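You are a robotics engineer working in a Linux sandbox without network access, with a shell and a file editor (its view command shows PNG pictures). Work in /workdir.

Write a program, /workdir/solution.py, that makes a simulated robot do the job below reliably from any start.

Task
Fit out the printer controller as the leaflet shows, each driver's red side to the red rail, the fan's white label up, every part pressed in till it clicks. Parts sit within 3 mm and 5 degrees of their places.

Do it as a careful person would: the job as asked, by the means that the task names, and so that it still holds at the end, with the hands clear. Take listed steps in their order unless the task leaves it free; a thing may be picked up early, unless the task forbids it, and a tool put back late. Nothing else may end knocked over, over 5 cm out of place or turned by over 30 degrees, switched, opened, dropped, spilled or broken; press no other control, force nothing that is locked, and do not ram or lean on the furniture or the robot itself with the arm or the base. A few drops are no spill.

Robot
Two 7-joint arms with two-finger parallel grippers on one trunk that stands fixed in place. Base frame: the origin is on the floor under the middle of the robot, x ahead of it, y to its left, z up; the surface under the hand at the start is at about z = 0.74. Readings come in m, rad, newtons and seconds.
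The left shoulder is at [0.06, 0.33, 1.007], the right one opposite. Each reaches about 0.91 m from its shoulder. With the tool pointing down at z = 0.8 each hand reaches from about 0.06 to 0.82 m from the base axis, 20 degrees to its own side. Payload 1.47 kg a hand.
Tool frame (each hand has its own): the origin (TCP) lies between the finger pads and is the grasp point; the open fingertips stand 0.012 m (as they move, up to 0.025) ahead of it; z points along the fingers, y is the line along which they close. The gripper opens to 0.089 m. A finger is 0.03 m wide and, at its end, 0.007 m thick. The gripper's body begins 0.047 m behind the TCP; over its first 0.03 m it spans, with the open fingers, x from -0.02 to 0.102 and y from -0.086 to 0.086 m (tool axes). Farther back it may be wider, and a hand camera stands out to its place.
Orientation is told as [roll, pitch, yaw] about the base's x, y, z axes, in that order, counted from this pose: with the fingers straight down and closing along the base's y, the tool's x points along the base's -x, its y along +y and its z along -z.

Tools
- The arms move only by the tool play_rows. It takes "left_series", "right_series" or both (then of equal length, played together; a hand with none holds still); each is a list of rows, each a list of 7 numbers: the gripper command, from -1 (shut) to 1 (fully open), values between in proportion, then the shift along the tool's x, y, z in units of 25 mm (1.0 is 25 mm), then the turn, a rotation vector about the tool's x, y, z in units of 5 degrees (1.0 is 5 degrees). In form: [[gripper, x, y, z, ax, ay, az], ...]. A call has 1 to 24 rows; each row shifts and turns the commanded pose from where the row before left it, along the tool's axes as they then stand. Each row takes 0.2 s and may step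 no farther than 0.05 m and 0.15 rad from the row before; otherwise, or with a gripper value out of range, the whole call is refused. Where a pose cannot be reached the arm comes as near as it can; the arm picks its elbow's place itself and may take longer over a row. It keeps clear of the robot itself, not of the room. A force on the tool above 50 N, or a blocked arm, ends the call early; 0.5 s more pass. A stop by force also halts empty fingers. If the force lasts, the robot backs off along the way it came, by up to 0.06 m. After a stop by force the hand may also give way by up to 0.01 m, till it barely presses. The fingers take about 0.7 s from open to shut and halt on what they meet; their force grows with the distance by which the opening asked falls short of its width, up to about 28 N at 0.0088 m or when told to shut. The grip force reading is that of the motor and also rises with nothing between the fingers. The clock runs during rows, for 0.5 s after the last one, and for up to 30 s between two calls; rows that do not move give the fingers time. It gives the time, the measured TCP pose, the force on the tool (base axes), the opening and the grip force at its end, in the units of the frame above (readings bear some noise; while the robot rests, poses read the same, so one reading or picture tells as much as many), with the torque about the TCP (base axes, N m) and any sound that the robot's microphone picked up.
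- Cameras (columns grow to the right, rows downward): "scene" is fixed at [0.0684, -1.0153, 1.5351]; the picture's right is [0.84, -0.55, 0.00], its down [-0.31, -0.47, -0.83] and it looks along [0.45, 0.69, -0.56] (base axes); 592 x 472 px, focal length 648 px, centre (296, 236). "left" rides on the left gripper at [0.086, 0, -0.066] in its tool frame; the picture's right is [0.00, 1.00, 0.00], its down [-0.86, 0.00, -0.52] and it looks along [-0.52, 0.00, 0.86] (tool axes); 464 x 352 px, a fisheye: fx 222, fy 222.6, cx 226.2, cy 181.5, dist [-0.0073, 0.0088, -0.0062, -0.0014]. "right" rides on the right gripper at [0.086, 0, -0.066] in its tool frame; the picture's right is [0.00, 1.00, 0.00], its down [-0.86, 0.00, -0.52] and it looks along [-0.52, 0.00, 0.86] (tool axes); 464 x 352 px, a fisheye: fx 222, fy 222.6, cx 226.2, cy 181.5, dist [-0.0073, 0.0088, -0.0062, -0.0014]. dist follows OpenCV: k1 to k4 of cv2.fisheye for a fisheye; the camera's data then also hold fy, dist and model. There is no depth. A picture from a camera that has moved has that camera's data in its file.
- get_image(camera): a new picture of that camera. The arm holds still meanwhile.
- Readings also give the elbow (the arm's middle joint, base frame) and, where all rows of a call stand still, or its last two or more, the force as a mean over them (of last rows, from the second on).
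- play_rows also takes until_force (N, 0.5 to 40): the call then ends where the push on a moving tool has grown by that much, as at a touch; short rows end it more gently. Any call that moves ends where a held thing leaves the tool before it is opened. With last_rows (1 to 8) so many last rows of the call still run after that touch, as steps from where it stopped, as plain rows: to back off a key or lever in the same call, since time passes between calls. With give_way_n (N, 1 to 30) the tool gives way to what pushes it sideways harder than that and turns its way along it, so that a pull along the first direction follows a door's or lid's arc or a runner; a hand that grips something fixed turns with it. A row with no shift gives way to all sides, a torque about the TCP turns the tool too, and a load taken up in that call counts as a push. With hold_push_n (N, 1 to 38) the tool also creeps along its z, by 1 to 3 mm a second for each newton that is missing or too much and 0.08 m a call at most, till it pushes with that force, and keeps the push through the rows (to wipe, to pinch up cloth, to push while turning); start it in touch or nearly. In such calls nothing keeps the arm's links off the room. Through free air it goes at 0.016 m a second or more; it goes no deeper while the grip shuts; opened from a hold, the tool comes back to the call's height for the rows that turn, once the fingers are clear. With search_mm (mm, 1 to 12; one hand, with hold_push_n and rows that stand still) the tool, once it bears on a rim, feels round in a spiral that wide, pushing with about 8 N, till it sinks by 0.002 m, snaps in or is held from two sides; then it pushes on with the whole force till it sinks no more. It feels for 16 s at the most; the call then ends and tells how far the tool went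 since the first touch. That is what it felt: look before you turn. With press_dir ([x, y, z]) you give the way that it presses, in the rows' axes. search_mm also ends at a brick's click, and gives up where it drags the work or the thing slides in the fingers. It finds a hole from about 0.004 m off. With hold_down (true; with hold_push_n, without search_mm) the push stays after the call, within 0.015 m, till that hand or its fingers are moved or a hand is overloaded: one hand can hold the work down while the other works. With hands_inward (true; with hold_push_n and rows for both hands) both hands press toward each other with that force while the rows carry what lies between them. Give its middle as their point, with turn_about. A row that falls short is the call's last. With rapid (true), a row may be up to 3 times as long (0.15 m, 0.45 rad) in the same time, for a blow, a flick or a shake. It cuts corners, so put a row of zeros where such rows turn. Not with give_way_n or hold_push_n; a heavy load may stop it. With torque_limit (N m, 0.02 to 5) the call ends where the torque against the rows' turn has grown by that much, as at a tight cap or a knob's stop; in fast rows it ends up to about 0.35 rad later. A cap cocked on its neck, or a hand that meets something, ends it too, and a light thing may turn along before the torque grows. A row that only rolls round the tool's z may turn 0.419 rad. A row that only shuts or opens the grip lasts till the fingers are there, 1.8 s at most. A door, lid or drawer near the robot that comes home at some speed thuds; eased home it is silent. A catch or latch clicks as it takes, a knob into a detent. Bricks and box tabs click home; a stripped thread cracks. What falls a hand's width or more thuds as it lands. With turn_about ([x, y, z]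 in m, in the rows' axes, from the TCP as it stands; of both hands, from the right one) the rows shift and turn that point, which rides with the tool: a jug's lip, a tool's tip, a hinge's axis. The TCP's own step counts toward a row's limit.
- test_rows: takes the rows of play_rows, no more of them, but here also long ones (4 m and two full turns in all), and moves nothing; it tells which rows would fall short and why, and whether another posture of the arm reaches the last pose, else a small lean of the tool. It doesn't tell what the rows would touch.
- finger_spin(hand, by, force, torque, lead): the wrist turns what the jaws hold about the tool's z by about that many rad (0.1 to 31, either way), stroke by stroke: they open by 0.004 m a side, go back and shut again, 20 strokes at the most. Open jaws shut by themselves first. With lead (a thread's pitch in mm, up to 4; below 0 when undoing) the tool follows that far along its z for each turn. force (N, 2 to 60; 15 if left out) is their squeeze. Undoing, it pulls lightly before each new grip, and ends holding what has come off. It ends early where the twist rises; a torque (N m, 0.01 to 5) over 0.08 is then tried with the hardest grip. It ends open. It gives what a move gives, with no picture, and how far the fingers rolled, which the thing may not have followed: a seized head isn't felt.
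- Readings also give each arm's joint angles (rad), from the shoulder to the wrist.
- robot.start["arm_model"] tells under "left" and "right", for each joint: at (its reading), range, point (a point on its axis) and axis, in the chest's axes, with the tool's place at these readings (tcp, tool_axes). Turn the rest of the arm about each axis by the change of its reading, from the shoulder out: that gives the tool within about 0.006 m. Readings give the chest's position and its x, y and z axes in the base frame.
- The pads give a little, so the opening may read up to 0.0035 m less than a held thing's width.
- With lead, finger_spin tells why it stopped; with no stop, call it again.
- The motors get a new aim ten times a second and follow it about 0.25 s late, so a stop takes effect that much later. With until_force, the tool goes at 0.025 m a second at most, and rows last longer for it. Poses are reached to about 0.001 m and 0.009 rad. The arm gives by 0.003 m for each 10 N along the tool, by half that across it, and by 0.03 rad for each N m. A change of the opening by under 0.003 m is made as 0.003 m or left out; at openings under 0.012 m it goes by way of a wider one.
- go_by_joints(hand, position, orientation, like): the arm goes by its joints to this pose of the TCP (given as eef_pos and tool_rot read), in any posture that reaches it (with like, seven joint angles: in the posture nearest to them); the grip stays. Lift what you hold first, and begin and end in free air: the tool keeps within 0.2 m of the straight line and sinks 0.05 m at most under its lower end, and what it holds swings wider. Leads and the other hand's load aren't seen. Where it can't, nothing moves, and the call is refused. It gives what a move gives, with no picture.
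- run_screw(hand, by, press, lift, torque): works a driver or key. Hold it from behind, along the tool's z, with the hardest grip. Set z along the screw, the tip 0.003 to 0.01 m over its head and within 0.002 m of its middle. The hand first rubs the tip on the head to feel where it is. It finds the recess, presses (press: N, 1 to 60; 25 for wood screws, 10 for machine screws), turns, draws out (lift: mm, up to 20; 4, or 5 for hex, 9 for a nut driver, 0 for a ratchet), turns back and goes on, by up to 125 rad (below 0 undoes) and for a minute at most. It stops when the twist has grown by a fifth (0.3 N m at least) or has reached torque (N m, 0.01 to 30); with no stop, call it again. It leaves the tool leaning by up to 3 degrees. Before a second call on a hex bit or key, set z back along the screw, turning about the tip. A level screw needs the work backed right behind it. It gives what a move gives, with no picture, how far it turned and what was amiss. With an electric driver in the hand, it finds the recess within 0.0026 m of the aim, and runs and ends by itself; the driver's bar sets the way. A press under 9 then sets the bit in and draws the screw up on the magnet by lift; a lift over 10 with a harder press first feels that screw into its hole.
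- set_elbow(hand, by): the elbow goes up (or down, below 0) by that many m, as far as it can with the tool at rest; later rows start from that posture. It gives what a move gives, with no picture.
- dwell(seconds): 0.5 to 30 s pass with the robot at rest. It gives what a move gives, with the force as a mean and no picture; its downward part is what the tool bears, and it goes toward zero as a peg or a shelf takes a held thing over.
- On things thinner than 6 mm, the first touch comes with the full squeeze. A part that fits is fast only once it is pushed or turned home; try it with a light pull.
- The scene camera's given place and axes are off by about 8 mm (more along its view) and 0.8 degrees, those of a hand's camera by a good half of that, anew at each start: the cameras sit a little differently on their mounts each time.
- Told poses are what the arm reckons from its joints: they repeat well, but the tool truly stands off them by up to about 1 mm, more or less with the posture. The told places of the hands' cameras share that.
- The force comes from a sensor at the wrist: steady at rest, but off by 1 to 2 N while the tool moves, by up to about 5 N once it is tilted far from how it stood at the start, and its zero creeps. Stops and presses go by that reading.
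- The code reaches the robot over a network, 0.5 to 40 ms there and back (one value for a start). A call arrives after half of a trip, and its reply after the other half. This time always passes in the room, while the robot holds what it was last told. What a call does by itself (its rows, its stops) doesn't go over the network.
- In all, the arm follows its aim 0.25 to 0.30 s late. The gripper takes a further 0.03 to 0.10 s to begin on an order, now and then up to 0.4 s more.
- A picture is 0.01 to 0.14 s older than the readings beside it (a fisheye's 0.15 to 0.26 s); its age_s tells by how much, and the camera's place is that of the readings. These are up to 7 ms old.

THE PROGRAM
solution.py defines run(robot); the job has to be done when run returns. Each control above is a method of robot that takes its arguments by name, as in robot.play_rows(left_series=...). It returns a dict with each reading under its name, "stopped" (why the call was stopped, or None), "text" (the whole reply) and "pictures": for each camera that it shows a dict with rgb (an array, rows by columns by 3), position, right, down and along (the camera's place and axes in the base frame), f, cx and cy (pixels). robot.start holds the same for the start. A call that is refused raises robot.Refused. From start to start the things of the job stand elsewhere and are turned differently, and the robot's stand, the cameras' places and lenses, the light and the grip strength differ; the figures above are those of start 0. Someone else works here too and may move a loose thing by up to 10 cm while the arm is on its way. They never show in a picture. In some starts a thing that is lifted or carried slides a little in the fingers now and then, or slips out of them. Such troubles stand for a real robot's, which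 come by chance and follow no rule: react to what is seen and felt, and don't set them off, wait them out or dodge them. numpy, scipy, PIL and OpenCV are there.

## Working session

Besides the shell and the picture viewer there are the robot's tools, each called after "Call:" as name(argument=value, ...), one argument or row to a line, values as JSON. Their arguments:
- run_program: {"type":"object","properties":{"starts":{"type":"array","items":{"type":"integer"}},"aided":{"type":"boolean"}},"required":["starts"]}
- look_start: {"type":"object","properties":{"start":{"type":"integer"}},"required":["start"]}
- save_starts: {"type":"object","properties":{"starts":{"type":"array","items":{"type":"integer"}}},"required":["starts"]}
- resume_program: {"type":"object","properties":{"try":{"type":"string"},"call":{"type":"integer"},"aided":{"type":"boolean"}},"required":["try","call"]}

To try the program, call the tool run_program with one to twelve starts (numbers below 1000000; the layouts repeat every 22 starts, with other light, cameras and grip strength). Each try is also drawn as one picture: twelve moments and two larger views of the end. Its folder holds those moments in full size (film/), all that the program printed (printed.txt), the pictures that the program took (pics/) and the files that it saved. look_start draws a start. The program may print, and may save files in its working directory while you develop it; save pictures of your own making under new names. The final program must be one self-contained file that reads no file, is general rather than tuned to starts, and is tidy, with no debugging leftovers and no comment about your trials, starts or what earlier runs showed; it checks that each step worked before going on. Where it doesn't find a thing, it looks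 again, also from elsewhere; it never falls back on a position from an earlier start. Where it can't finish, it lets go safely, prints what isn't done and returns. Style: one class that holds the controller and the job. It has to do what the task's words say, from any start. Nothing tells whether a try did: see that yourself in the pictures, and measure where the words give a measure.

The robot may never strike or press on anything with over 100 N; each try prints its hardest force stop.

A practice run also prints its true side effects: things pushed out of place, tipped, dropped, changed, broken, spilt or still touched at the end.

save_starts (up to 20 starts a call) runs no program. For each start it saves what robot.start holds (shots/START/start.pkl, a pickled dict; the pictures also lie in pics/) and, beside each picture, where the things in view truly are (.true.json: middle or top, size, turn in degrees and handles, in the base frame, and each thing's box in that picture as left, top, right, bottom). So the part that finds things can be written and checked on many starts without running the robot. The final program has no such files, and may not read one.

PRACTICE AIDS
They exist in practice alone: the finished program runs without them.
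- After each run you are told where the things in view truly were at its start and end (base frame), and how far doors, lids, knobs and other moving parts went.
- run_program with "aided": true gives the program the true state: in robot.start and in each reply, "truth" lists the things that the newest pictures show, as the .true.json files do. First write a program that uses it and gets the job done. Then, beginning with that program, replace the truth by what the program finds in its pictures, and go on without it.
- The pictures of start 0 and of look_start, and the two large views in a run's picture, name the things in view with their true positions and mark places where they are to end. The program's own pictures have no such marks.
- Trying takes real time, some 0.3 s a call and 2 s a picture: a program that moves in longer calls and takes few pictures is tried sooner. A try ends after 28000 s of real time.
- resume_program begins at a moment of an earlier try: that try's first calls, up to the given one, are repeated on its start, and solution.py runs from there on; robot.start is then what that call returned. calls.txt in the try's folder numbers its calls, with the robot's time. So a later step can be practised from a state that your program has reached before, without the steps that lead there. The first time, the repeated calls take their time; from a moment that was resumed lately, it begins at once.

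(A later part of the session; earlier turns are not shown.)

```bash
cd /workdir && ls && ls src runs && wc -l src/*.py && cat env.sh
```

```text
ba.py
base.py
core.py
dims.py
env.sh
exp1.py
exp2.py
exp3.py
exp4.py
exp5.py
exp6.py
exp7.py
kin.py
lib.py
lib2.py
m5.py
mk.sh
mont.py
off.py
pics
runs
shapes.py
sheet.py
shots
solution.py
src
start0
t1.py
t2.py
t3.py
t4.py
t5.py
t6.py
t7.py
t8.py
tmp
ts.py
up.py
vis.py
runs:
003_start19
004_start0
005_start0
006_start5
007_start5
008_start5
009_start5
010_start5
011_start0
012_start110
013_start111
013_start112
013_start113
013_start114
013_start115
013_start116
013_start117
013_start118
013_start119
013_start120
013_start121

src:
a_geometry.py
b_shapes.py
c_vision.py
dev_gather.py
e_robot.py
f_seeing.py
  143 src/a_geometry.py
  190 src/b_shapes.py
  180 src/c_vision.py
   41 src/dev_gather.py
  138 src/e_robot.py
  262 src/f_seeing.py
  954 total
export OMP_NUM_THREADS=1 OPENBLAS_NUM_THREADS=1 PYTHONPATH=/workdir:$PYTHONPATH
```

```bash
cd /workdir && cat src/a_geometry.py src/b_shapes.py
```

```text
"""Fits out the printer controller: drivers, plugs, fuses, wifi module, lid and fan.

Things are found by matching drawn models of the kit against the hand cameras' pictures. A planner
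chains grasps that stand each part up and bring it to its socket, where it is pressed till it clicks.
Poses are 4 x 4 matrices in metres; the shapes of the kit and the hand are given in millimetres.
"""
import itertools
from types import SimpleNamespace as Record

import cv2
import numpy as np
from scipy.spatial.transform import Rotation

MM = 1e-3
DEG = np.pi / 180
X, Y, Z = np.eye(3)
DOWN = np.diag([-1., 1., -1.])
SIDE = {'left': 1, 'right': -1}


# ---------------------------------------------------------------- poses

def rot(vector):
    vector = np.asarray(vector, float)
    return Rotation.from_rotvec(vector.reshape(-1, 3)).as_matrix().reshape(vector.shape + (3,))


def rotvec(T):
    return Rotation.from_matrix(T[..., :3, :3].reshape(-1, 3, 3)).as_rotvec().reshape(T.shape[:-2] + (3,))


def pose(rotation=np.eye(3), position=(0, 0, 0)):
    T = np.zeros(np.broadcast_shapes(np.shape(rotation)[:-2], np.shape(position)[:-1]) + (4, 4))
    T[..., :3, :3], T[..., :3, 3], T[..., 3, 3] = rotation, position, 1
    return T


def inv(T):
    return np.linalg.inv(T)


def norm(vector):
    return np.linalg.norm(vector, axis=-1)


def put(T, points):
    return np.asarray(points) @ T[:3, :3].T + T[:3, 3]


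def twist(x):
    return pose(rot(x[3:]), x[:3])


def untwist(T):
    return np.concatenate([T[..., :3, 3], rotvec(T)], -1)


def turned(angle):
    return pose(rot(np.multiply.outer(angle, Z)))


def shifted(T, offset):
    return pose(T[..., :3, :3], T[..., :3, 3] + offset)


def raised(T, height):
    return shifted(T, np.multiply.outer(height, Z))


def aligning(a, b):
    """The least rotation that brings direction a to direction b."""
    axis = np.cross(a, b)
    angle = np.arctan2(norm(axis), np.dot(a, b))
    return rot(angle * (axis / norm(axis) if norm(axis) > 1e-9 else X))


def between(A, B, share):
    share = np.asarray(share)[..., None]
    return pose(A[:3, :3] @ rot(share * rotvec(inv(A) @ B)), A[:3, 3] + share * (B - A)[:3, 3])


def tilt(T):
    return np.arccos(np.clip(T[..., 2, 2], -1, 1))


def lean(tool):
    return np.pi - tilt(tool)


def grid(*axes):
    return np.stack(np.meshgrid(*axes, indexing='ij'), -1).reshape(-1, len(axes))


# ---------------------------------------------------------------- arms

def arm_model(start, hand):
    data = start['arm_model'][hand]
    chest = pose(np.transpose(start['chest axes']), start['chest position'])
    axes = np.array(data['axis']) @ chest[:3, :3].T
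    return Record(side=SIDE[hand], at=np.array(data['at']), limits=np.array(data['range']).T,
                  points=put(chest, data['point']), axes=axes / norm(axes)[:, None],
                  tool=chest @ pose(np.transpose(data['tool_axes']), data['tcp']))


def forward(arm, joints):
    """Tool poses and Jacobians (turns weighed as 0.3 m a radian) for rows of joint angles."""
    turns = rot((joints - arm.at)[..., None] * arm.axes)
    links = pose(turns, arm.points - np.einsum('njab,jb->nja', turns, arm.points))
    for j in range(1, 7):
        links[:, j] = links[:, j - 1] @ links[:, j]
    tools = links[:, 6] @ arm.tool
    axes = np.einsum('njab,jb->nja', links[..., :3, :3], arm.axes)
    points = np.einsum('njab,jb->nja', links[..., :3, :3], arm.points) + links[..., :3, 3]
    jacobian = np.concatenate([np.cross(axes, tools[:, None, :3, 3] - points), .3 * axes], -1)
    return tools, jacobian.transpose(0, 2, 1)


def postures(arm, tools, near=None):
    """Elbow-up joint angles for tool poses, and how awkward each is (infinite when out of reach)."""
    wrist = tools[:, :3, 3] - .27 * tools[:, :3, 2] - arm.points[0]
    azimuth = np.arctan2(wrist[:, 1], wrist[:, 0])
    joints = np.tile([0, .3, 0, 1.6, 0, 1.3, 0.], (len(tools), 1))
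    joints[:, 0] = np.clip(-arm.side * azimuth, -1.6, 1.6)
    roll = rotvec(inv(forward(arm, joints)[0]) @ tools)
    joints[:, 6] = roll @ (arm.axes[6] @ arm.tool[:3, :3])
    if near is not None:
        joints[:] = near
    for step in range(22):
        reached, jacobian = forward(arm, joints)
        error = np.c_[(tools - reached)[:, :3, 3], .3 * rotvec(tools @ inv(reached))]
        square = jacobian @ jacobian.transpose(0, 2, 1)
        wish = -joints * [0, 0, .4, 0, 0, 0, 0] * (step < 16)
        rest = error[..., None] - jacobian @ wish[..., None]
        change = wish + (jacobian.transpose(0, 2, 1) @ np.linalg.solve(square + 1e-4 * np.eye(6), rest))[..., 0]
        change /= np.maximum(1, abs(change).max(1, keepdims=True) / .5)
        joints = np.clip(joints + change, *(arm.limits + [[.1], [-.1]]))
    room = np.minimum(joints - arm.limits[0], arm.limits[1] - joints).min(1)
    agility = np.sqrt(abs(np.linalg.eigvalsh(square)[:, 0]))
    cost = (.03 / np.maximum(agility, 1e-3)) ** 2 + 2 * np.maximum(0, .45 - room) + .05 * abs(joints[:, 4])
    body = wrist + arm.points[0]
    free = (norm(body[:, :2]) > .24) & (norm(wrist[:, :2]) > .2) & (body[:, 0] > .1) & (body[:, 1] * arm.side > -.3)
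    return joints, np.where((norm(error) < .3 * MM) & (agility > .025) & (joints[:, 3] > .2) & free, cost, np.inf)


# ---------------------------------------------------------------- shapes of the kit and the hand

PALETTE = {
    'table': (.47, .53, .47), 'wood': (.68, .61, .48), 'grey': (.27, .26, .24), 'black': (.11, .105, .095),
    'dark': (.12, .14, .11), 'pins': (.2, .17, .11), 'silver': (.5, .49, .46), 'white': (.7, .69, .65),
    'pcb': (.09, .24, .13), 'green': (.15, .42, .2), 'blue': (.15, .28, .48), 'yellow': (.55, .4, .08),
    'red': (.52, .14, .12), 'orange': (.75, .4, .1), 'purple': (.3, .15, .35),
}
MATERIAL = {name: number for number, name in enumerate(PALETTE)}


def span(length, middle=0):
    return middle - length / 2, middle + length / 2


def box(material, x, y, z, cuts=(), solid=True):
    """A box, less what lies beyond the planes in cuts (normal, point). Paint is not solid."""
    low, high = np.sort([x, y, z], 1).T
    planes = [np.c_[np.r_[np.eye(3), -np.eye(3)], np.r_[high, -low]]]
    planes += [[np.r_[normal, np.dot(normal, point)] / norm(normal)] for normal, point in cuts]
    return Record(material=material, planes=np.vstack(planes) * [1, 1, 1, MM], low=low * MM, high=high * MM, solid=solid)


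def disc(material, axis, middle, radius, extent, solid=False):
    spans = [span(2 * radius, c) for c in middle]
    spans.insert(axis, extent)
    normals = [np.insert([np.cos(a), np.sin(a)], axis, 0) for a in DEG * np.array([30, 60, 120, 150, 210, 240, 300, 330])]
    return box(material, *spans, [(n, np.insert(np.array(middle, float), axis, 0) + radius * n) for n in normals], solid)


def frame(material, middle, inner, wall, z, bevel=0, rail=None):
    """Four walls round an opening; rail is the material of the wall on the -x side."""
    (x, y), (a, b), walls = middle, np.divide(inner, 2), []
    for s in (-1, 1):
        cut_x = [((-s, 0, 1), (x + s * a, 0, z[1] - bevel))] if bevel else []
        cut_y = [((0, -s, 1), (0, y + s * b, z[1] - bevel))] if bevel else []
        walls += [box(rail if rail and s < 0 else material, (x + s * a, x + s * (a + wall)), span(2 * (b + wall), y), z, cut_x),
                  box(material, span(2 * (a + bevel), x), (y + s * b, y + s * (b + wall)), z, cut_y)]
    return walls


def model(solids):
    low, high = np.array([s.low for s in solids]), np.array([s.high for s in solids])
    counts = [len(s.planes) for s in solids]
    hard = np.array([s.solid for s in solids])
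    corners = (low[:, None] + grid(*[(0, 1)] * 3) * (high - low)[:, None])[hard]
    return Record(planes=np.vstack([s.planes for s in solids]), first=np.r_[0, np.cumsum(counts)],
                  materials=np.repeat([MATERIAL[s.material] for s in solids], counts), corners=corners,
                  points=low[:, None] + grid(*[(0, .5, 1)] * 3) * (high - low)[:, None],
                  middle=(low[hard].min(0) + high[hard].max(0)) / 2, size=high[hard].max(0) - low[hard].min(0))


DRIVER_SOCKETS = [(-52 + 26 * i, 25) for i in range(5)]
PLUG_SOCKETS = [(-60 + 27 * i, -27) for i in range(3)]
FUSE_SOCKETS = [(24, -29), (57, -29)]
WIFI_SOCKET = (52, -3)
HOLDERS = {'plug holder': [(140, 20), (180, 20), (220, 20)], 'fuse holder': [(-135, -105), (-180, -105)],
           'wifi holder': [(-235, -105)]}
BOARD = np.array([660, 280, 12]) * MM
CASE_RIM = 9.9
LID_TOP = 28


def case_model():
    solids = frame('grey', (0, 0), (164.3, 104.4), 1.9, (-10.5, CASE_RIM))
    solids += [box('grey', span(166), span(106), (-10.5, -8.5)), box('pcb', span(154.3), span(94.3), (-1.6, 0)),
               box('black', span(13.5, -5), span(13.5, -7), (0, 1.7))]
    solids += [disc('silver', 2, (-62 + 11 * i, -6), 3.1, (0, 5.2), True) for i in range(4)]
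    solids += frame('white', WIFI_SOCKET, (20.6, 2.4), 3.1, (0, 7.9), 1.2)
    for (x, y), colour in zip(DRIVER_SOCKETS, ['blue'] * 3 + ['yellow'] * 2):
        solids += frame('black', (x, y), (13.6, 19.2), 3.05, (0, 8), 1.4, 'red')
        solids.append(box(colour, span(19.3, x), span(6.3, 8.85), (0, .1), solid=False))
    for x, y in PLUG_SOCKETS:
        solids += frame('green', (x, y), (14.3, 8.3), 3.2, (0, 8.9), 1.3)
        solids.append(box('pcb', span(14.3, x), span(8.3, y), (0, .1), solid=False))
    for (x, y), colour in zip(FUSE_SOCKETS, ('red', 'blue')):
        solids += frame('black', (x, y), (15.1, 2.3), 3.05, (0, 7.8), 1.2)
        solids += [box(colour, span(21, x), span(6.4, -40.2), (0, .1), solid=False),
                   box('black', span(15.1, x), span(2.3, y), (0, .1), solid=False)]
    return model(solids)


def holder_model(inner):
    return model(frame('grey', (0, 0), inner, 3.2, (0, 8), .8) + [box('grey', span(inner[0]), span(inner[1]), (0, .8))])


def driver_model(colour):
    return model([box('pins', span(13.2), span(18.8), (0, 5.9)), box(colour, span(15.1), span(20.6), (5.65, 8.9)),
                  box('red', (-8.2, -4.5), span(20.7), (5.45, 9.4)), box('black', (4.5, 8.2), span(20.7), (5.45, 9.4)),
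                  box(colour, span(10.7), span(13.9), (5.9, 22.3))])


def plug_model():
    solids = [box('green', span(13.8), span(7.85), (0, 9.2)), box('green', span(17.3), span(12.7), (8.2, 22.6))]
    for s in (-1, 1):
        solids += [disc('dark', 1, (s * 4.05, 15.9), 2, span(16)),
                   box('dark', span(4.3, s * 4.1), span(4.2), (21.6, 22.7), solid=False)]
    return model(solids)


def fuse_model(colour):
    return model([box('silver', span(14.4), span(1.8), (0, 7.3)), box(colour, span(18.8), span(4.8), (6.3, 18.8))])


def wifi_model():
    return model([box('black', span(20), span(2), (0, 11.9)), box('purple', span(24.4), span(1.8), (10, 28)),
                  box('silver', span(16.2), span(5.2), (13.5, 21.2)), box('black', span(24.4), span(4.8), (7.6, 11.9))])


def lid_model():
    solids = [box('orange', span(168), span(108), (0, LID_TOP)), box('orange', span(160), span(100), (-6, 0)),
              disc('dark', 2, (0, 0), 16.4, (27, 28.1))]
    solids += frame('orange', (0, 0), (40.8, 40.8), 3, (27, 38), 1)
    solids += [box('dark', span(1.5, s * (40 + 7 * i)), span(60), (27, 28.1), solid=False) for s in (-1, 1) for i in range(6)]
    return model(solids)


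def fan_model():
    return model([box('black', span(40), span(40), (0, 19.9)), disc('black', 2, (0, 0), 17.9, (1, 19.95)),
                  disc('white', 2, (0, 0), 7.7, (1, 20.1))])


def tip_reach(width):
    """How far the fingertips stand ahead of the TCP at an opening (mm)."""
    return np.sqrt(55 ** 2 - ((width - 17) / 2) ** 2) - 29.9


def finger_model(width):
    tip, a, solids = tip_reach(width), width / 2, []
    for s in (-1, 1):
        for half, y, z in ((14.7, (a, a + 2.2), (tip - 39.2, tip - 1.6)), (15.5, (a + 2.2, a + 7.2), (tip - 40.2, tip))):
            bevels = [((k, 0, 1), (k * (half - 2.4), 0, z[1])) for k in (-1, 1)]
            solids.append(box('black', span(2 * half), np.multiply(s, y), z, bevels))
        solids += [box('black', span(15.2), (s * (a + 6), s * (a + 14)), (tip - 50, tip - 12)),
                   disc('black', 0, (s * (a + 10.9), tip - 46.3), 5.15, span(27.9))]
    return model(solids)


def shell(boxes, step):
    """Points on the faces of boxes (mm)."""
    points = []
    for spans in boxes:
        low, high = np.sort(spans, 1).T
        inside = grid(*[np.linspace(a, b, int(np.ceil((b - a) / step)) + 1) for a, b in zip(low, high)])
        points.append(inside[(np.isclose(inside, low) | np.isclose(inside, high)).any(1)])
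    return np.vstack(points) * MM


def hand_outline(width, opening):
    """Points on the fingers, as they sweep from opening to width, and on the rest of the hand."""
    tip, a, b = tip_reach(width), width / 2, opening / 2
    fingers = [(span(30), (s * (a + 1), s * (b + 7.2)), (tip - 24, tip)) for s in (-1, 1)]
    fingers += [(span(15.2), (s * (b + 10), s * (b + 14)), (tip - 24, tip - 12)) for s in (-1, 1)]
    body = [(span(24), (s * (a + 4), s * (b + 12)), (tip - 42, tip - 26)) for s in (-1, 1)]
    body += [(span(30), span(2 * b + 44), (-47, tip - 44)), (span(40), span(2 * b + 84), (-77, -44)),
             (span(76), span(104), (-130, -68)), ((-58, -35), span(32), (-120, -83)), ((35, 109), span(44), (-105, -60))]
    return shell(fingers, 4.5), np.r_[shell(body, 15), shell([(span(100), span(110), (-320, -130))], 50)]


def kind(shape, colour, rests, turns=2, sockets=(), holder=None, slack=None):
    """rests: the directions that may point up on a flat top; turns: the order of its symmetry;
    slack: the tilt from which it falls upright, if it stands by itself."""
    return Record(model=shape, colour=MATERIAL[colour], rests=[np.divide(up, norm(up)) for up in rests], turns=turns,
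                  sockets=sockets, holder=holder, slack=slack)


DRIVER_RESTS = [Z, (1, 0, -.225), (-1, 0, -.225), (0, 1, -.265), (0, -1, -.265), -Z]
KINDS = {
    'case': kind(case_model(), 'pcb', [Z], 1),
    'blue driver': kind(driver_model('blue'), 'blue', DRIVER_RESTS, 1, DRIVER_SOCKETS[:3], slack=18),
    'yellow driver': kind(driver_model('yellow'), 'yellow', DRIVER_RESTS, 1, DRIVER_SOCKETS[3:], slack=18),
    'plug': kind(plug_model(), 'green', [Z, Y, X, -Z], 2, PLUG_SOCKETS, slack=6),
    'red fuse': kind(fuse_model('red'), 'red', [Y, X, -Z], 2, FUSE_SOCKETS[:1], 'fuse holder'),
    'blue fuse': kind(fuse_model('blue'), 'blue', [Y, X, -Z], 2, FUSE_SOCKETS[1:], 'fuse holder'),
    'wifi module': kind(wifi_model(), 'purple', [Y, X], 2, [WIFI_SOCKET], 'wifi holder'),
    'lid': kind(lid_model(), 'orange', [Z], 2, [(0, 0)], slack=0),
    'fan': kind(fan_model(), 'black', [Z, X, -Z], 4, [(0, 0)], slack=0),
    'plug holder': kind(holder_model((15.3, 9.3)), 'grey', [Z]),
    'fuse holder': kind(holder_model((15.9, 3.3)), 'grey', [Z]),
    'wifi holder': kind(holder_model((21.9, 3.4)), 'grey', [Z]),
}


def resting(shape, rotation, place):
    """Poses in which the shape's middle lies over place and its lowest corner at place's height."""
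    offset = rotation @ shape.middle
    offset[..., 2] = (rotation[..., 2, :] @ shape.corners.reshape(-1, 3).T).min(-1)
    return pose(rotation, place - offset)
```

```bash
cd /workdir && cat src/c_vision.py src/e_robot.py
```

```text
# ---------------------------------------------------------------- drawing models into fisheye pictures

def distorted(lens, angle):
    square, k = np.minimum(angle * angle, 2.2), lens.dist
    return 1 + square * (k[0] + square * (k[1] + square * (k[2] + square * k[3])))


def project(lens, points):
    radius = np.hypot(points[..., 0], points[..., 1]) + 1e-12
    angle = np.arctan2(radius, points[..., 2])
    return lens.centre + lens.focal * points[..., :2] * (angle * distorted(lens, angle) / radius)[..., None]


def unproject(lens, pixels):
    flat = (pixels - lens.centre) / lens.focal
    radius = angle = norm(flat) + 1e-12
    for _ in range(6):
        angle = radius / distorted(lens, angle)
    return np.concatenate([flat * (np.sin(angle) / radius)[..., None], np.cos(angle)[..., None]], -1)


def lens_model(picture):
    """The lens, with the ray of each pixel and of four scattered samples in each pixel."""
    lens = Record(centre=np.array([picture['cx'], picture['cy']]), focal=np.array([picture['f'], picture['fy']]),
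                  dist=picture['dist'], size=np.array(picture['rgb'].shape[1::-1]), rays={})
    for fine in (1, 2):
        pixels = np.mgrid[:lens.size[0] * fine, :lens.size[1] * fine].T + .5
        pixels += np.random.default_rng(0).uniform(-.5, .5, pixels.shape) * (fine - 1)
        lens.rays[fine] = np.ascontiguousarray(unproject(lens, pixels / fine - .5).transpose(2, 0, 1), np.float32)
    return lens


def window(lens, points, margin):
    pixels = project(lens, points).reshape(-1, 2)
    return np.clip(np.r_[pixels.min(0) - margin, pixels.max(0) + margin + 2], 0, np.tile(lens.size, 2)).astype(int)


def crop(image, area):
    return image[area[1]:area[3], area[0]:area[2]]


def render(lens, items, area, fine=1):
    """For (shape, pose in the camera) items: each sample's face number (0: none) and inverse distance."""
    x0, y0, x1, y1 = area * fine
    rays = lens.rays[fine][:, y0:y1, x0:x1]
    near, faces, base = np.zeros(rays.shape[1:], np.float32), np.zeros(rays.shape[1:], np.int32), 1
    for shape, T in items:
        normals = shape.planes[:, :3] @ T[:3, :3].T
        offsets = shape.planes[:, 3] + normals @ T[:3, 3]
        planes = (normals / offsets[:, None]).astype(np.float32)
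        pixels = (project(lens, put(T, shape.points)) + .5) * fine - [x0, y0]
        low, high = pixels.min(1), pixels.max(1)
        pad = 1 + .03 * (high - low).max(1, keepdims=True)
        bounds = np.clip(np.c_[low - pad, high + pad + 1], 0, [x1 - x0, y1 - y0] * 2).astype(int)
        for i in np.flatnonzero((bounds[:, 2:] > bounds[:, :2]).all(1)):
            a, b, c, d = bounds[i]
            ids = np.arange(shape.first[i], shape.first[i + 1])
            front = offsets[ids] < 0
            if front.any():
                crossing = (planes[ids] @ rays[:, b:d, a:c].reshape(3, -1)).reshape(-1, d - b, c - a)
                entry = crossing[front].min(0)
                hit = (entry > crossing[~front].max(0)) & (entry > near[b:d, a:c])
                near[b:d, a:c][hit] = entry[hit]
                faces[b:d, a:c][hit] = base + ids[front][crossing[front][:, hit].argmin(0)]
        base += len(shape.planes)
    return faces, near


def blur(image, sigma):
    return cv2.GaussianBlur(image, (0, 0), sigma, borderType=cv2.BORDER_REPLICATE)


def band(image, sigma):
    return blur(image, sigma) - blur(image, 3 * sigma + 1.5)


def halve(image):
    return cv2.resize(image, None, fx=.5, fy=.5, interpolation=cv2.INTER_AREA)


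def paint(seen, faces):
    """The picture redrawn with one colour for each face, on a smooth backdrop."""
    flat = faces.ravel()
    count = np.maximum(np.bincount(flat), 1)[:, None]
    free = halve((faces == 0).astype(np.float32))
    weight = (blur(free, .8) ** 6 + 1e-9)[..., None]
    backdrop = (blur(seen * weight, 2) + .01 * blur(seen * weight, 6)) / (blur(weight, 2) + .01 * blur(weight, 6))[..., None]
    colours, missing = 0, seen
    for _ in range(3):
        samples = cv2.resize(missing, None, fx=2, fy=2, interpolation=cv2.INTER_NEAREST).reshape(-1, 3)
        colours = np.clip(colours + np.transpose([np.bincount(flat, c) for c in samples.T]) / count, 0, None)
        colours[0] = 0
        drawn = halve(colours.astype(np.float32)[faces]) + backdrop * free[..., None]
        missing = seen - blur(drawn, .6)
    return drawn


def edge_equations(view, items, sigma):
    """Normal equations for the twist of the first item that brings its edges onto those in the picture."""
    lens, (shape, T) = view.lens, items[0]
    area = window(lens, put(T, shape.points), 6 + 2 * sigma)
    if min(area[2:] - area[:2]) < 8:
        return np.zeros((6, 6)), np.zeros(6)
    seen = crop(view.image, area)
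    faces, near = render(lens, items, area, 2)
    drawn = band(paint(seen, faces), np.hypot(sigma, .5))
    edges = cv2.morphologyEx(faces.astype(np.float32), cv2.MORPH_GRADIENT, np.ones((2, 2))) > 0
    reach = np.ones((2 * int(2 * sigma + 1.6) + 1,) * 2, np.uint8)
    foremost = cv2.dilate(near * edges, reach)[::2, ::2]
    own = cv2.dilate(near * (edges & (faces <= len(shape.planes))), reach)[::2, ::2]
    v, u = np.nonzero((own > 0) & (own >= foremost))
    residual = (band(seen, sigma) - drawn)[v, u]
    slope = np.stack([cv2.Sobel(drawn, cv2.CV_32F, 1 - k, k, scale=1 / 8)[v, u] for k in (0, 1)], -1)
    steep = np.sqrt((slope ** 2).sum((1, 2)))
    weight = 1 / (1 + (norm(residual) / (.02 + .5 * sigma * steep)) ** 2) / (.03 + steep)
    points = lens.rays[1][:, v + area[1], u + area[0]].T / own[v, u, None]
    flow = np.stack([project(lens, points + 1e-5 * axis) - project(lens, points) for axis in T[:3, :3].T], -1) / 1e-5
    jacobian = -slope @ np.concatenate([flow, np.cross(put(inv(T), points)[:, None], flow)], -1)
    weighted = (jacobian * weight[:, None, None]).reshape(-1, 6)
    return weighted.T @ jacobian.reshape(-1, 6), weighted.T @ residual.ravel()


def align(sights, T, pivot, spread, blurs=(2.5, 2, 1.5, 1.2, 1, .7, .7, .7)):
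    """Refines a pose on the edges in (view, world-to-camera, shape, other items) sights.
    spread tells how far the thing may shift along (mm) and turn about (degrees) the pivot's axes."""
    local = inv(pivot) @ T
    back = inv(local)
    adjoint = np.block([[back[:3, :3], np.cross(back[:3, 3], back[:3, :3].T).T], [np.zeros((3, 3)), back[:3, :3]]])
    stiffness, move = np.diag((2 / np.multiply(spread, np.repeat([MM, DEG], 3))) ** 2), np.eye(4)
    for sigma in blurs:
        equations = [edge_equations(view, [(shape, to_camera @ pivot @ move @ local), *others], sigma)
                     for view, to_camera, shape, others in sights]
        matrix, vector = map(sum, zip(*equations))
        step = np.linalg.solve(adjoint.T @ matrix @ adjoint + stiffness, 1.2 * adjoint.T @ vector - stiffness @ untwist(move))
        move = move @ twist(step)
    return pivot @ move @ local


# ---------------------------------------------------------------- colours

LEVELS = 40


def colour_table():
    """Log likelihood of each colour under each material, over a range of shade and glare."""
    colours = (grid(*[np.arange(LEVELS) + .5] * 3) / LEVELS).astype(np.float32) ** 2
    table = np.full((len(PALETTE), len(colours)), .05, np.float32)
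    shades = {.4: .08, .55: .12, .7: .17, .85: .2, 1: .2, 1.15: .15, 1.35: .08}
    glares = {0: .7, .07: .15, .16: .09, .3: .04, .5: .02}
    for row, base in zip(table, PALETTE.values()):
        for (shade, a), (glare, b) in itertools.product(shades.items(), glares.items()):
            middle = np.minimum(np.multiply(base, shade), 1) * (1 - glare) + .9 * glare
            sigma = .012 + .04 * middle.max()
            away = colours - middle.astype(np.float32)
            square = (away ** 2).sum(1) - .75 * (away @ (middle / norm(middle))) ** 2
            row += a * b * np.exp(-square / (2 * sigma ** 2)) / (31.5 * sigma ** 3)
    return np.log(table)


def colour_codes(image):
    return np.minimum(np.sqrt(image) * LEVELS, LEVELS - 1).astype(np.int32) @ np.array([LEVELS ** 2, LEVELS, 1], np.int32)


def match(sights, shape, T, offsets, samples=200):
    """The colour evidence (per view, summed over mm2) for a shape at a pose moved by each of the offsets."""
    middle, total = put(T, shape.middle), np.zeros(len(offsets))
    for sight in sights:
        lens, to_camera, evidence = sight.lens, sight.to_camera, sight.evidence
        area = window(lens, put(to_camera @ T, shape.points), 1)
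        faces, near = render(lens, [(shape, to_camera @ T)], area)
        v, u = np.nonzero(faces)
        stride = len(v) // samples + 1
        v, u = v[::stride], u[::stride]
        shifts = np.rint(project(lens, put(to_camera, middle + offsets)) - project(lens, put(to_camera, middle))).astype(int)
        rows = np.clip(v + area[1] + shifts[:, 1:], 0, lens.size[1] - 1)
        columns = np.clip(u + area[0] + shifts[:, :1], 0, lens.size[0] - 1)
        total += evidence[shape.materials[faces[v, u] - 1], rows, columns] @ (near[v, u] * lens.focal[0] * MM) ** -2 * stride
    return total / len(sights)


# ---------------------------------------------------------------- the robot and the job

TABLE = .74
MAP_CORNER, MAP_SIZE = np.array([.1, -.75]), (1050, 1500)
TILE = 3
TILES = np.dstack([*(np.indices(np.floor_divide(MAP_SIZE, TILE)) * TILE * MM + (MAP_CORNER + MM)[:, None, None]),
                   np.full(np.floor_divide(MAP_SIZE, TILE), TABLE + BOARD[2])])
RESTING, FREE = (6, 6, .5, .3, .3, 20), (6, 6, 6, 20, 20, 20)


def cells(points):
    index = np.clip(((points[..., :2] - MAP_CORNER) / MM + .5).astype(int), 0, np.subtract(MAP_SIZE, 1))
    return index[..., 0], index[..., 1]


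def clearance(heights, tools, points):
    """For each tool pose, how far the lowest of the points is above the height map."""
    world = points @ tools[:, :3, :3].transpose(0, 2, 1) + tools[:, None, :3, 3]
    return (world[..., 2] - heights[cells(world)]).min(1)


def widened(heights, margin):
    return cv2.dilate(heights, np.ones((2 * margin + 1,) * 2, np.uint8))


def narrowed(mask, margin):
    return cv2.erode(mask, np.ones((2 * margin + 1,) * 2, np.uint8))


def stamped(ground, things):
    """A height map with the things' solids put on it."""
    heights = np.zeros_like(ground)
    solids = [corners for thing in things for corners in put(thing.pose, thing.kind.model.corners)]
    for corners in sorted(solids, key=lambda corners: corners[:, 2].max()):
        cv2.fillConvexPoly(heights, cv2.convexHull(np.int32(np.transpose(cells(corners)[::-1]))), corners[:, 2].max())
    return np.maximum(heights, ground)


class Fitter:
    def __init__(self, robot):
        self.robot, self.reading = robot, robot.start
        self.arms = {hand: arm_model(robot.start, hand) for hand in SIDE}
        self.lenses = {hand: lens_model(robot.start['pictures'][hand]) for hand in SIDE}
        self.mounts, self.opening, self.parked = {}, {}, set()
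        for hand in SIDE:
            picture = robot.start['pictures'][hand]
            camera = pose(np.transpose([picture[key] for key in ('right', 'down', 'along')]), picture['position'])
            self.mounts[hand] = inv(self.tool(hand)) @ camera
            self.opening[hand] = self.width(hand)
        self.gains, self.likelihood = dict.fromkeys(SIDE, 1.), colour_table()
        self.ground = np.full(MAP_SIZE, TABLE + .07, np.float32)
        self.board, self.things, self.load = None, [], np.zeros((0, 3))

    # ------------------------------------------------------------ moving

    def tool(self, hand):
        turn = Rotation.from_euler('xyz', self.reading[hand + '_tool_rot']).as_matrix()
        return pose(turn @ DOWN, self.reading[hand + '_eef_pos'])

    def joints(self, hand):
        return np.array(self.reading[hand + '_joint angles'])

    def width(self, hand):
        return self.reading[hand + '_width'] / MM

    def call(self, control, **arguments):
        self.reading = getattr(self.robot, control)(**arguments)
        return not self.reading['stopped']

    def play(self, hand, steps, **options):
        """Plays twists of the tool as rows; false if the call was stopped."""
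        grip = np.clip(self.opening[hand] / 44.5 - 1, -1, 1)
        rows = np.c_[np.full(len(steps), grip), steps / np.repeat([.025, 5 * DEG], 3)].tolist()
        return all(self.call('play_rows', **{hand + '_series': rows[i:i + 24]}, **options) for i in range(0, len(rows), 24))

    def grip(self, hand, opening):
        self.opening[hand] = opening
        self.play(hand, np.zeros((3, 6)))

    def line(self, hand, target, pace=.03, settle=2, **options):
        """Moves the tool straight to target; false if it was stopped on the way."""
        start = self.tool(hand)
        way = untwist(inv(start) @ target)
        count = int(max(norm(way[:3]) / pace, norm(way[3:]) / .12)) + 1
        poses = between(start, target, np.linspace(0, 1, count + 1))
        return self.play(hand, np.r_[untwist(inv(poses[:-1]) @ poses[1:]), np.zeros((settle, 6))], **options)

    def swing(self, hand, target, joints):
        angles = Rotation.from_matrix(target[:3, :3] @ DOWN).as_euler('xyz')
        try:
            return self.call('go_by_joints', hand=hand, position=target[:3, 3].tolist(), orientation=angles.tolist(),
                             like=joints.tolist())
        except self.robot.Refused as refusal:
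            self.note('refused', refusal)
            return False

    def arrived(self, hand, target, within=2 * MM):
        return norm(untwist(inv(self.tool(hand)) @ target) * [1, 1, 1, .08, .08, .08]) < within

    def travel(self, hand, target):
        """Brings the tool to a pose in free air by joints, rising first as far as the way requires."""
        arm, heights = self.arms[hand], widened(self.heights(), 10)
        opening = self.width(hand)
        points = np.r_[(*hand_outline(opening, opening), self.load)]
        ends, share = np.array([self.tool(hand), target]), np.linspace(0, 1, 21)
        lowest = (ends[:, 2, :3] @ points.T).min(1) + ends[:, 2, 3]
        self.parked.discard(hand)
        for level, fold in itertools.product(TABLE + np.array([0, .05, .08, .11, .15]), (0, .4)):
            first, last = raised(ends, np.maximum(level - lowest, 0))
            start = postures(arm, first[None], self.joints(hand))[0][0] if level > lowest[0] else self.joints(hand)
            (goal,), (cost,) = postures(arm, last[None])
            path = start + np.outer(share, goal - start) + np.outer(1 - abs(2 * share - 1), [0, -fold, 0, 0, 0, 0, 0])
            tools = forward(arm, path)[0]
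            margin = .006 + .025 * min(1, abs(goal - start).max()) * np.sin(np.pi * share)
            if np.isfinite(cost) and (clearance(heights, tools, points) > margin).all() and (level > TABLE + .1 or not fold):
                break
        else:
            return False
        self.note('travel', hand, level.round(2), fold, (goal - start).round(1))
        if level > lowest[0] and not self.line(hand, first, settle=0):
            return False
        stray = norm(tools[:, :3, 3] - between(first, last, share)[:, :3, 3]).max()
        if (fold or stray > .12 or tools[:, 2, 3].min() < min(first[2, 3], last[2, 3]) - .035):
            if not self.swing(hand, tools[10], path[10]):
                return False
        return self.swing(hand, last, goal) and self.line(hand, target) and self.arrived(hand, target, 3 * MM)

    def park(self, hand):
        if hand not in self.parked:
            side = SIDE[hand]
            self.travel(hand, pose(rot(side * 130 * DEG * Z) @ DOWN, [.33, .56 * side, 1.06]))
            self.parked.add(hand)

    def take_up(self, hand):
        """Clears the way for one hand by parking the other."""
        self.park('left' if hand == 'right' else 'right')
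```

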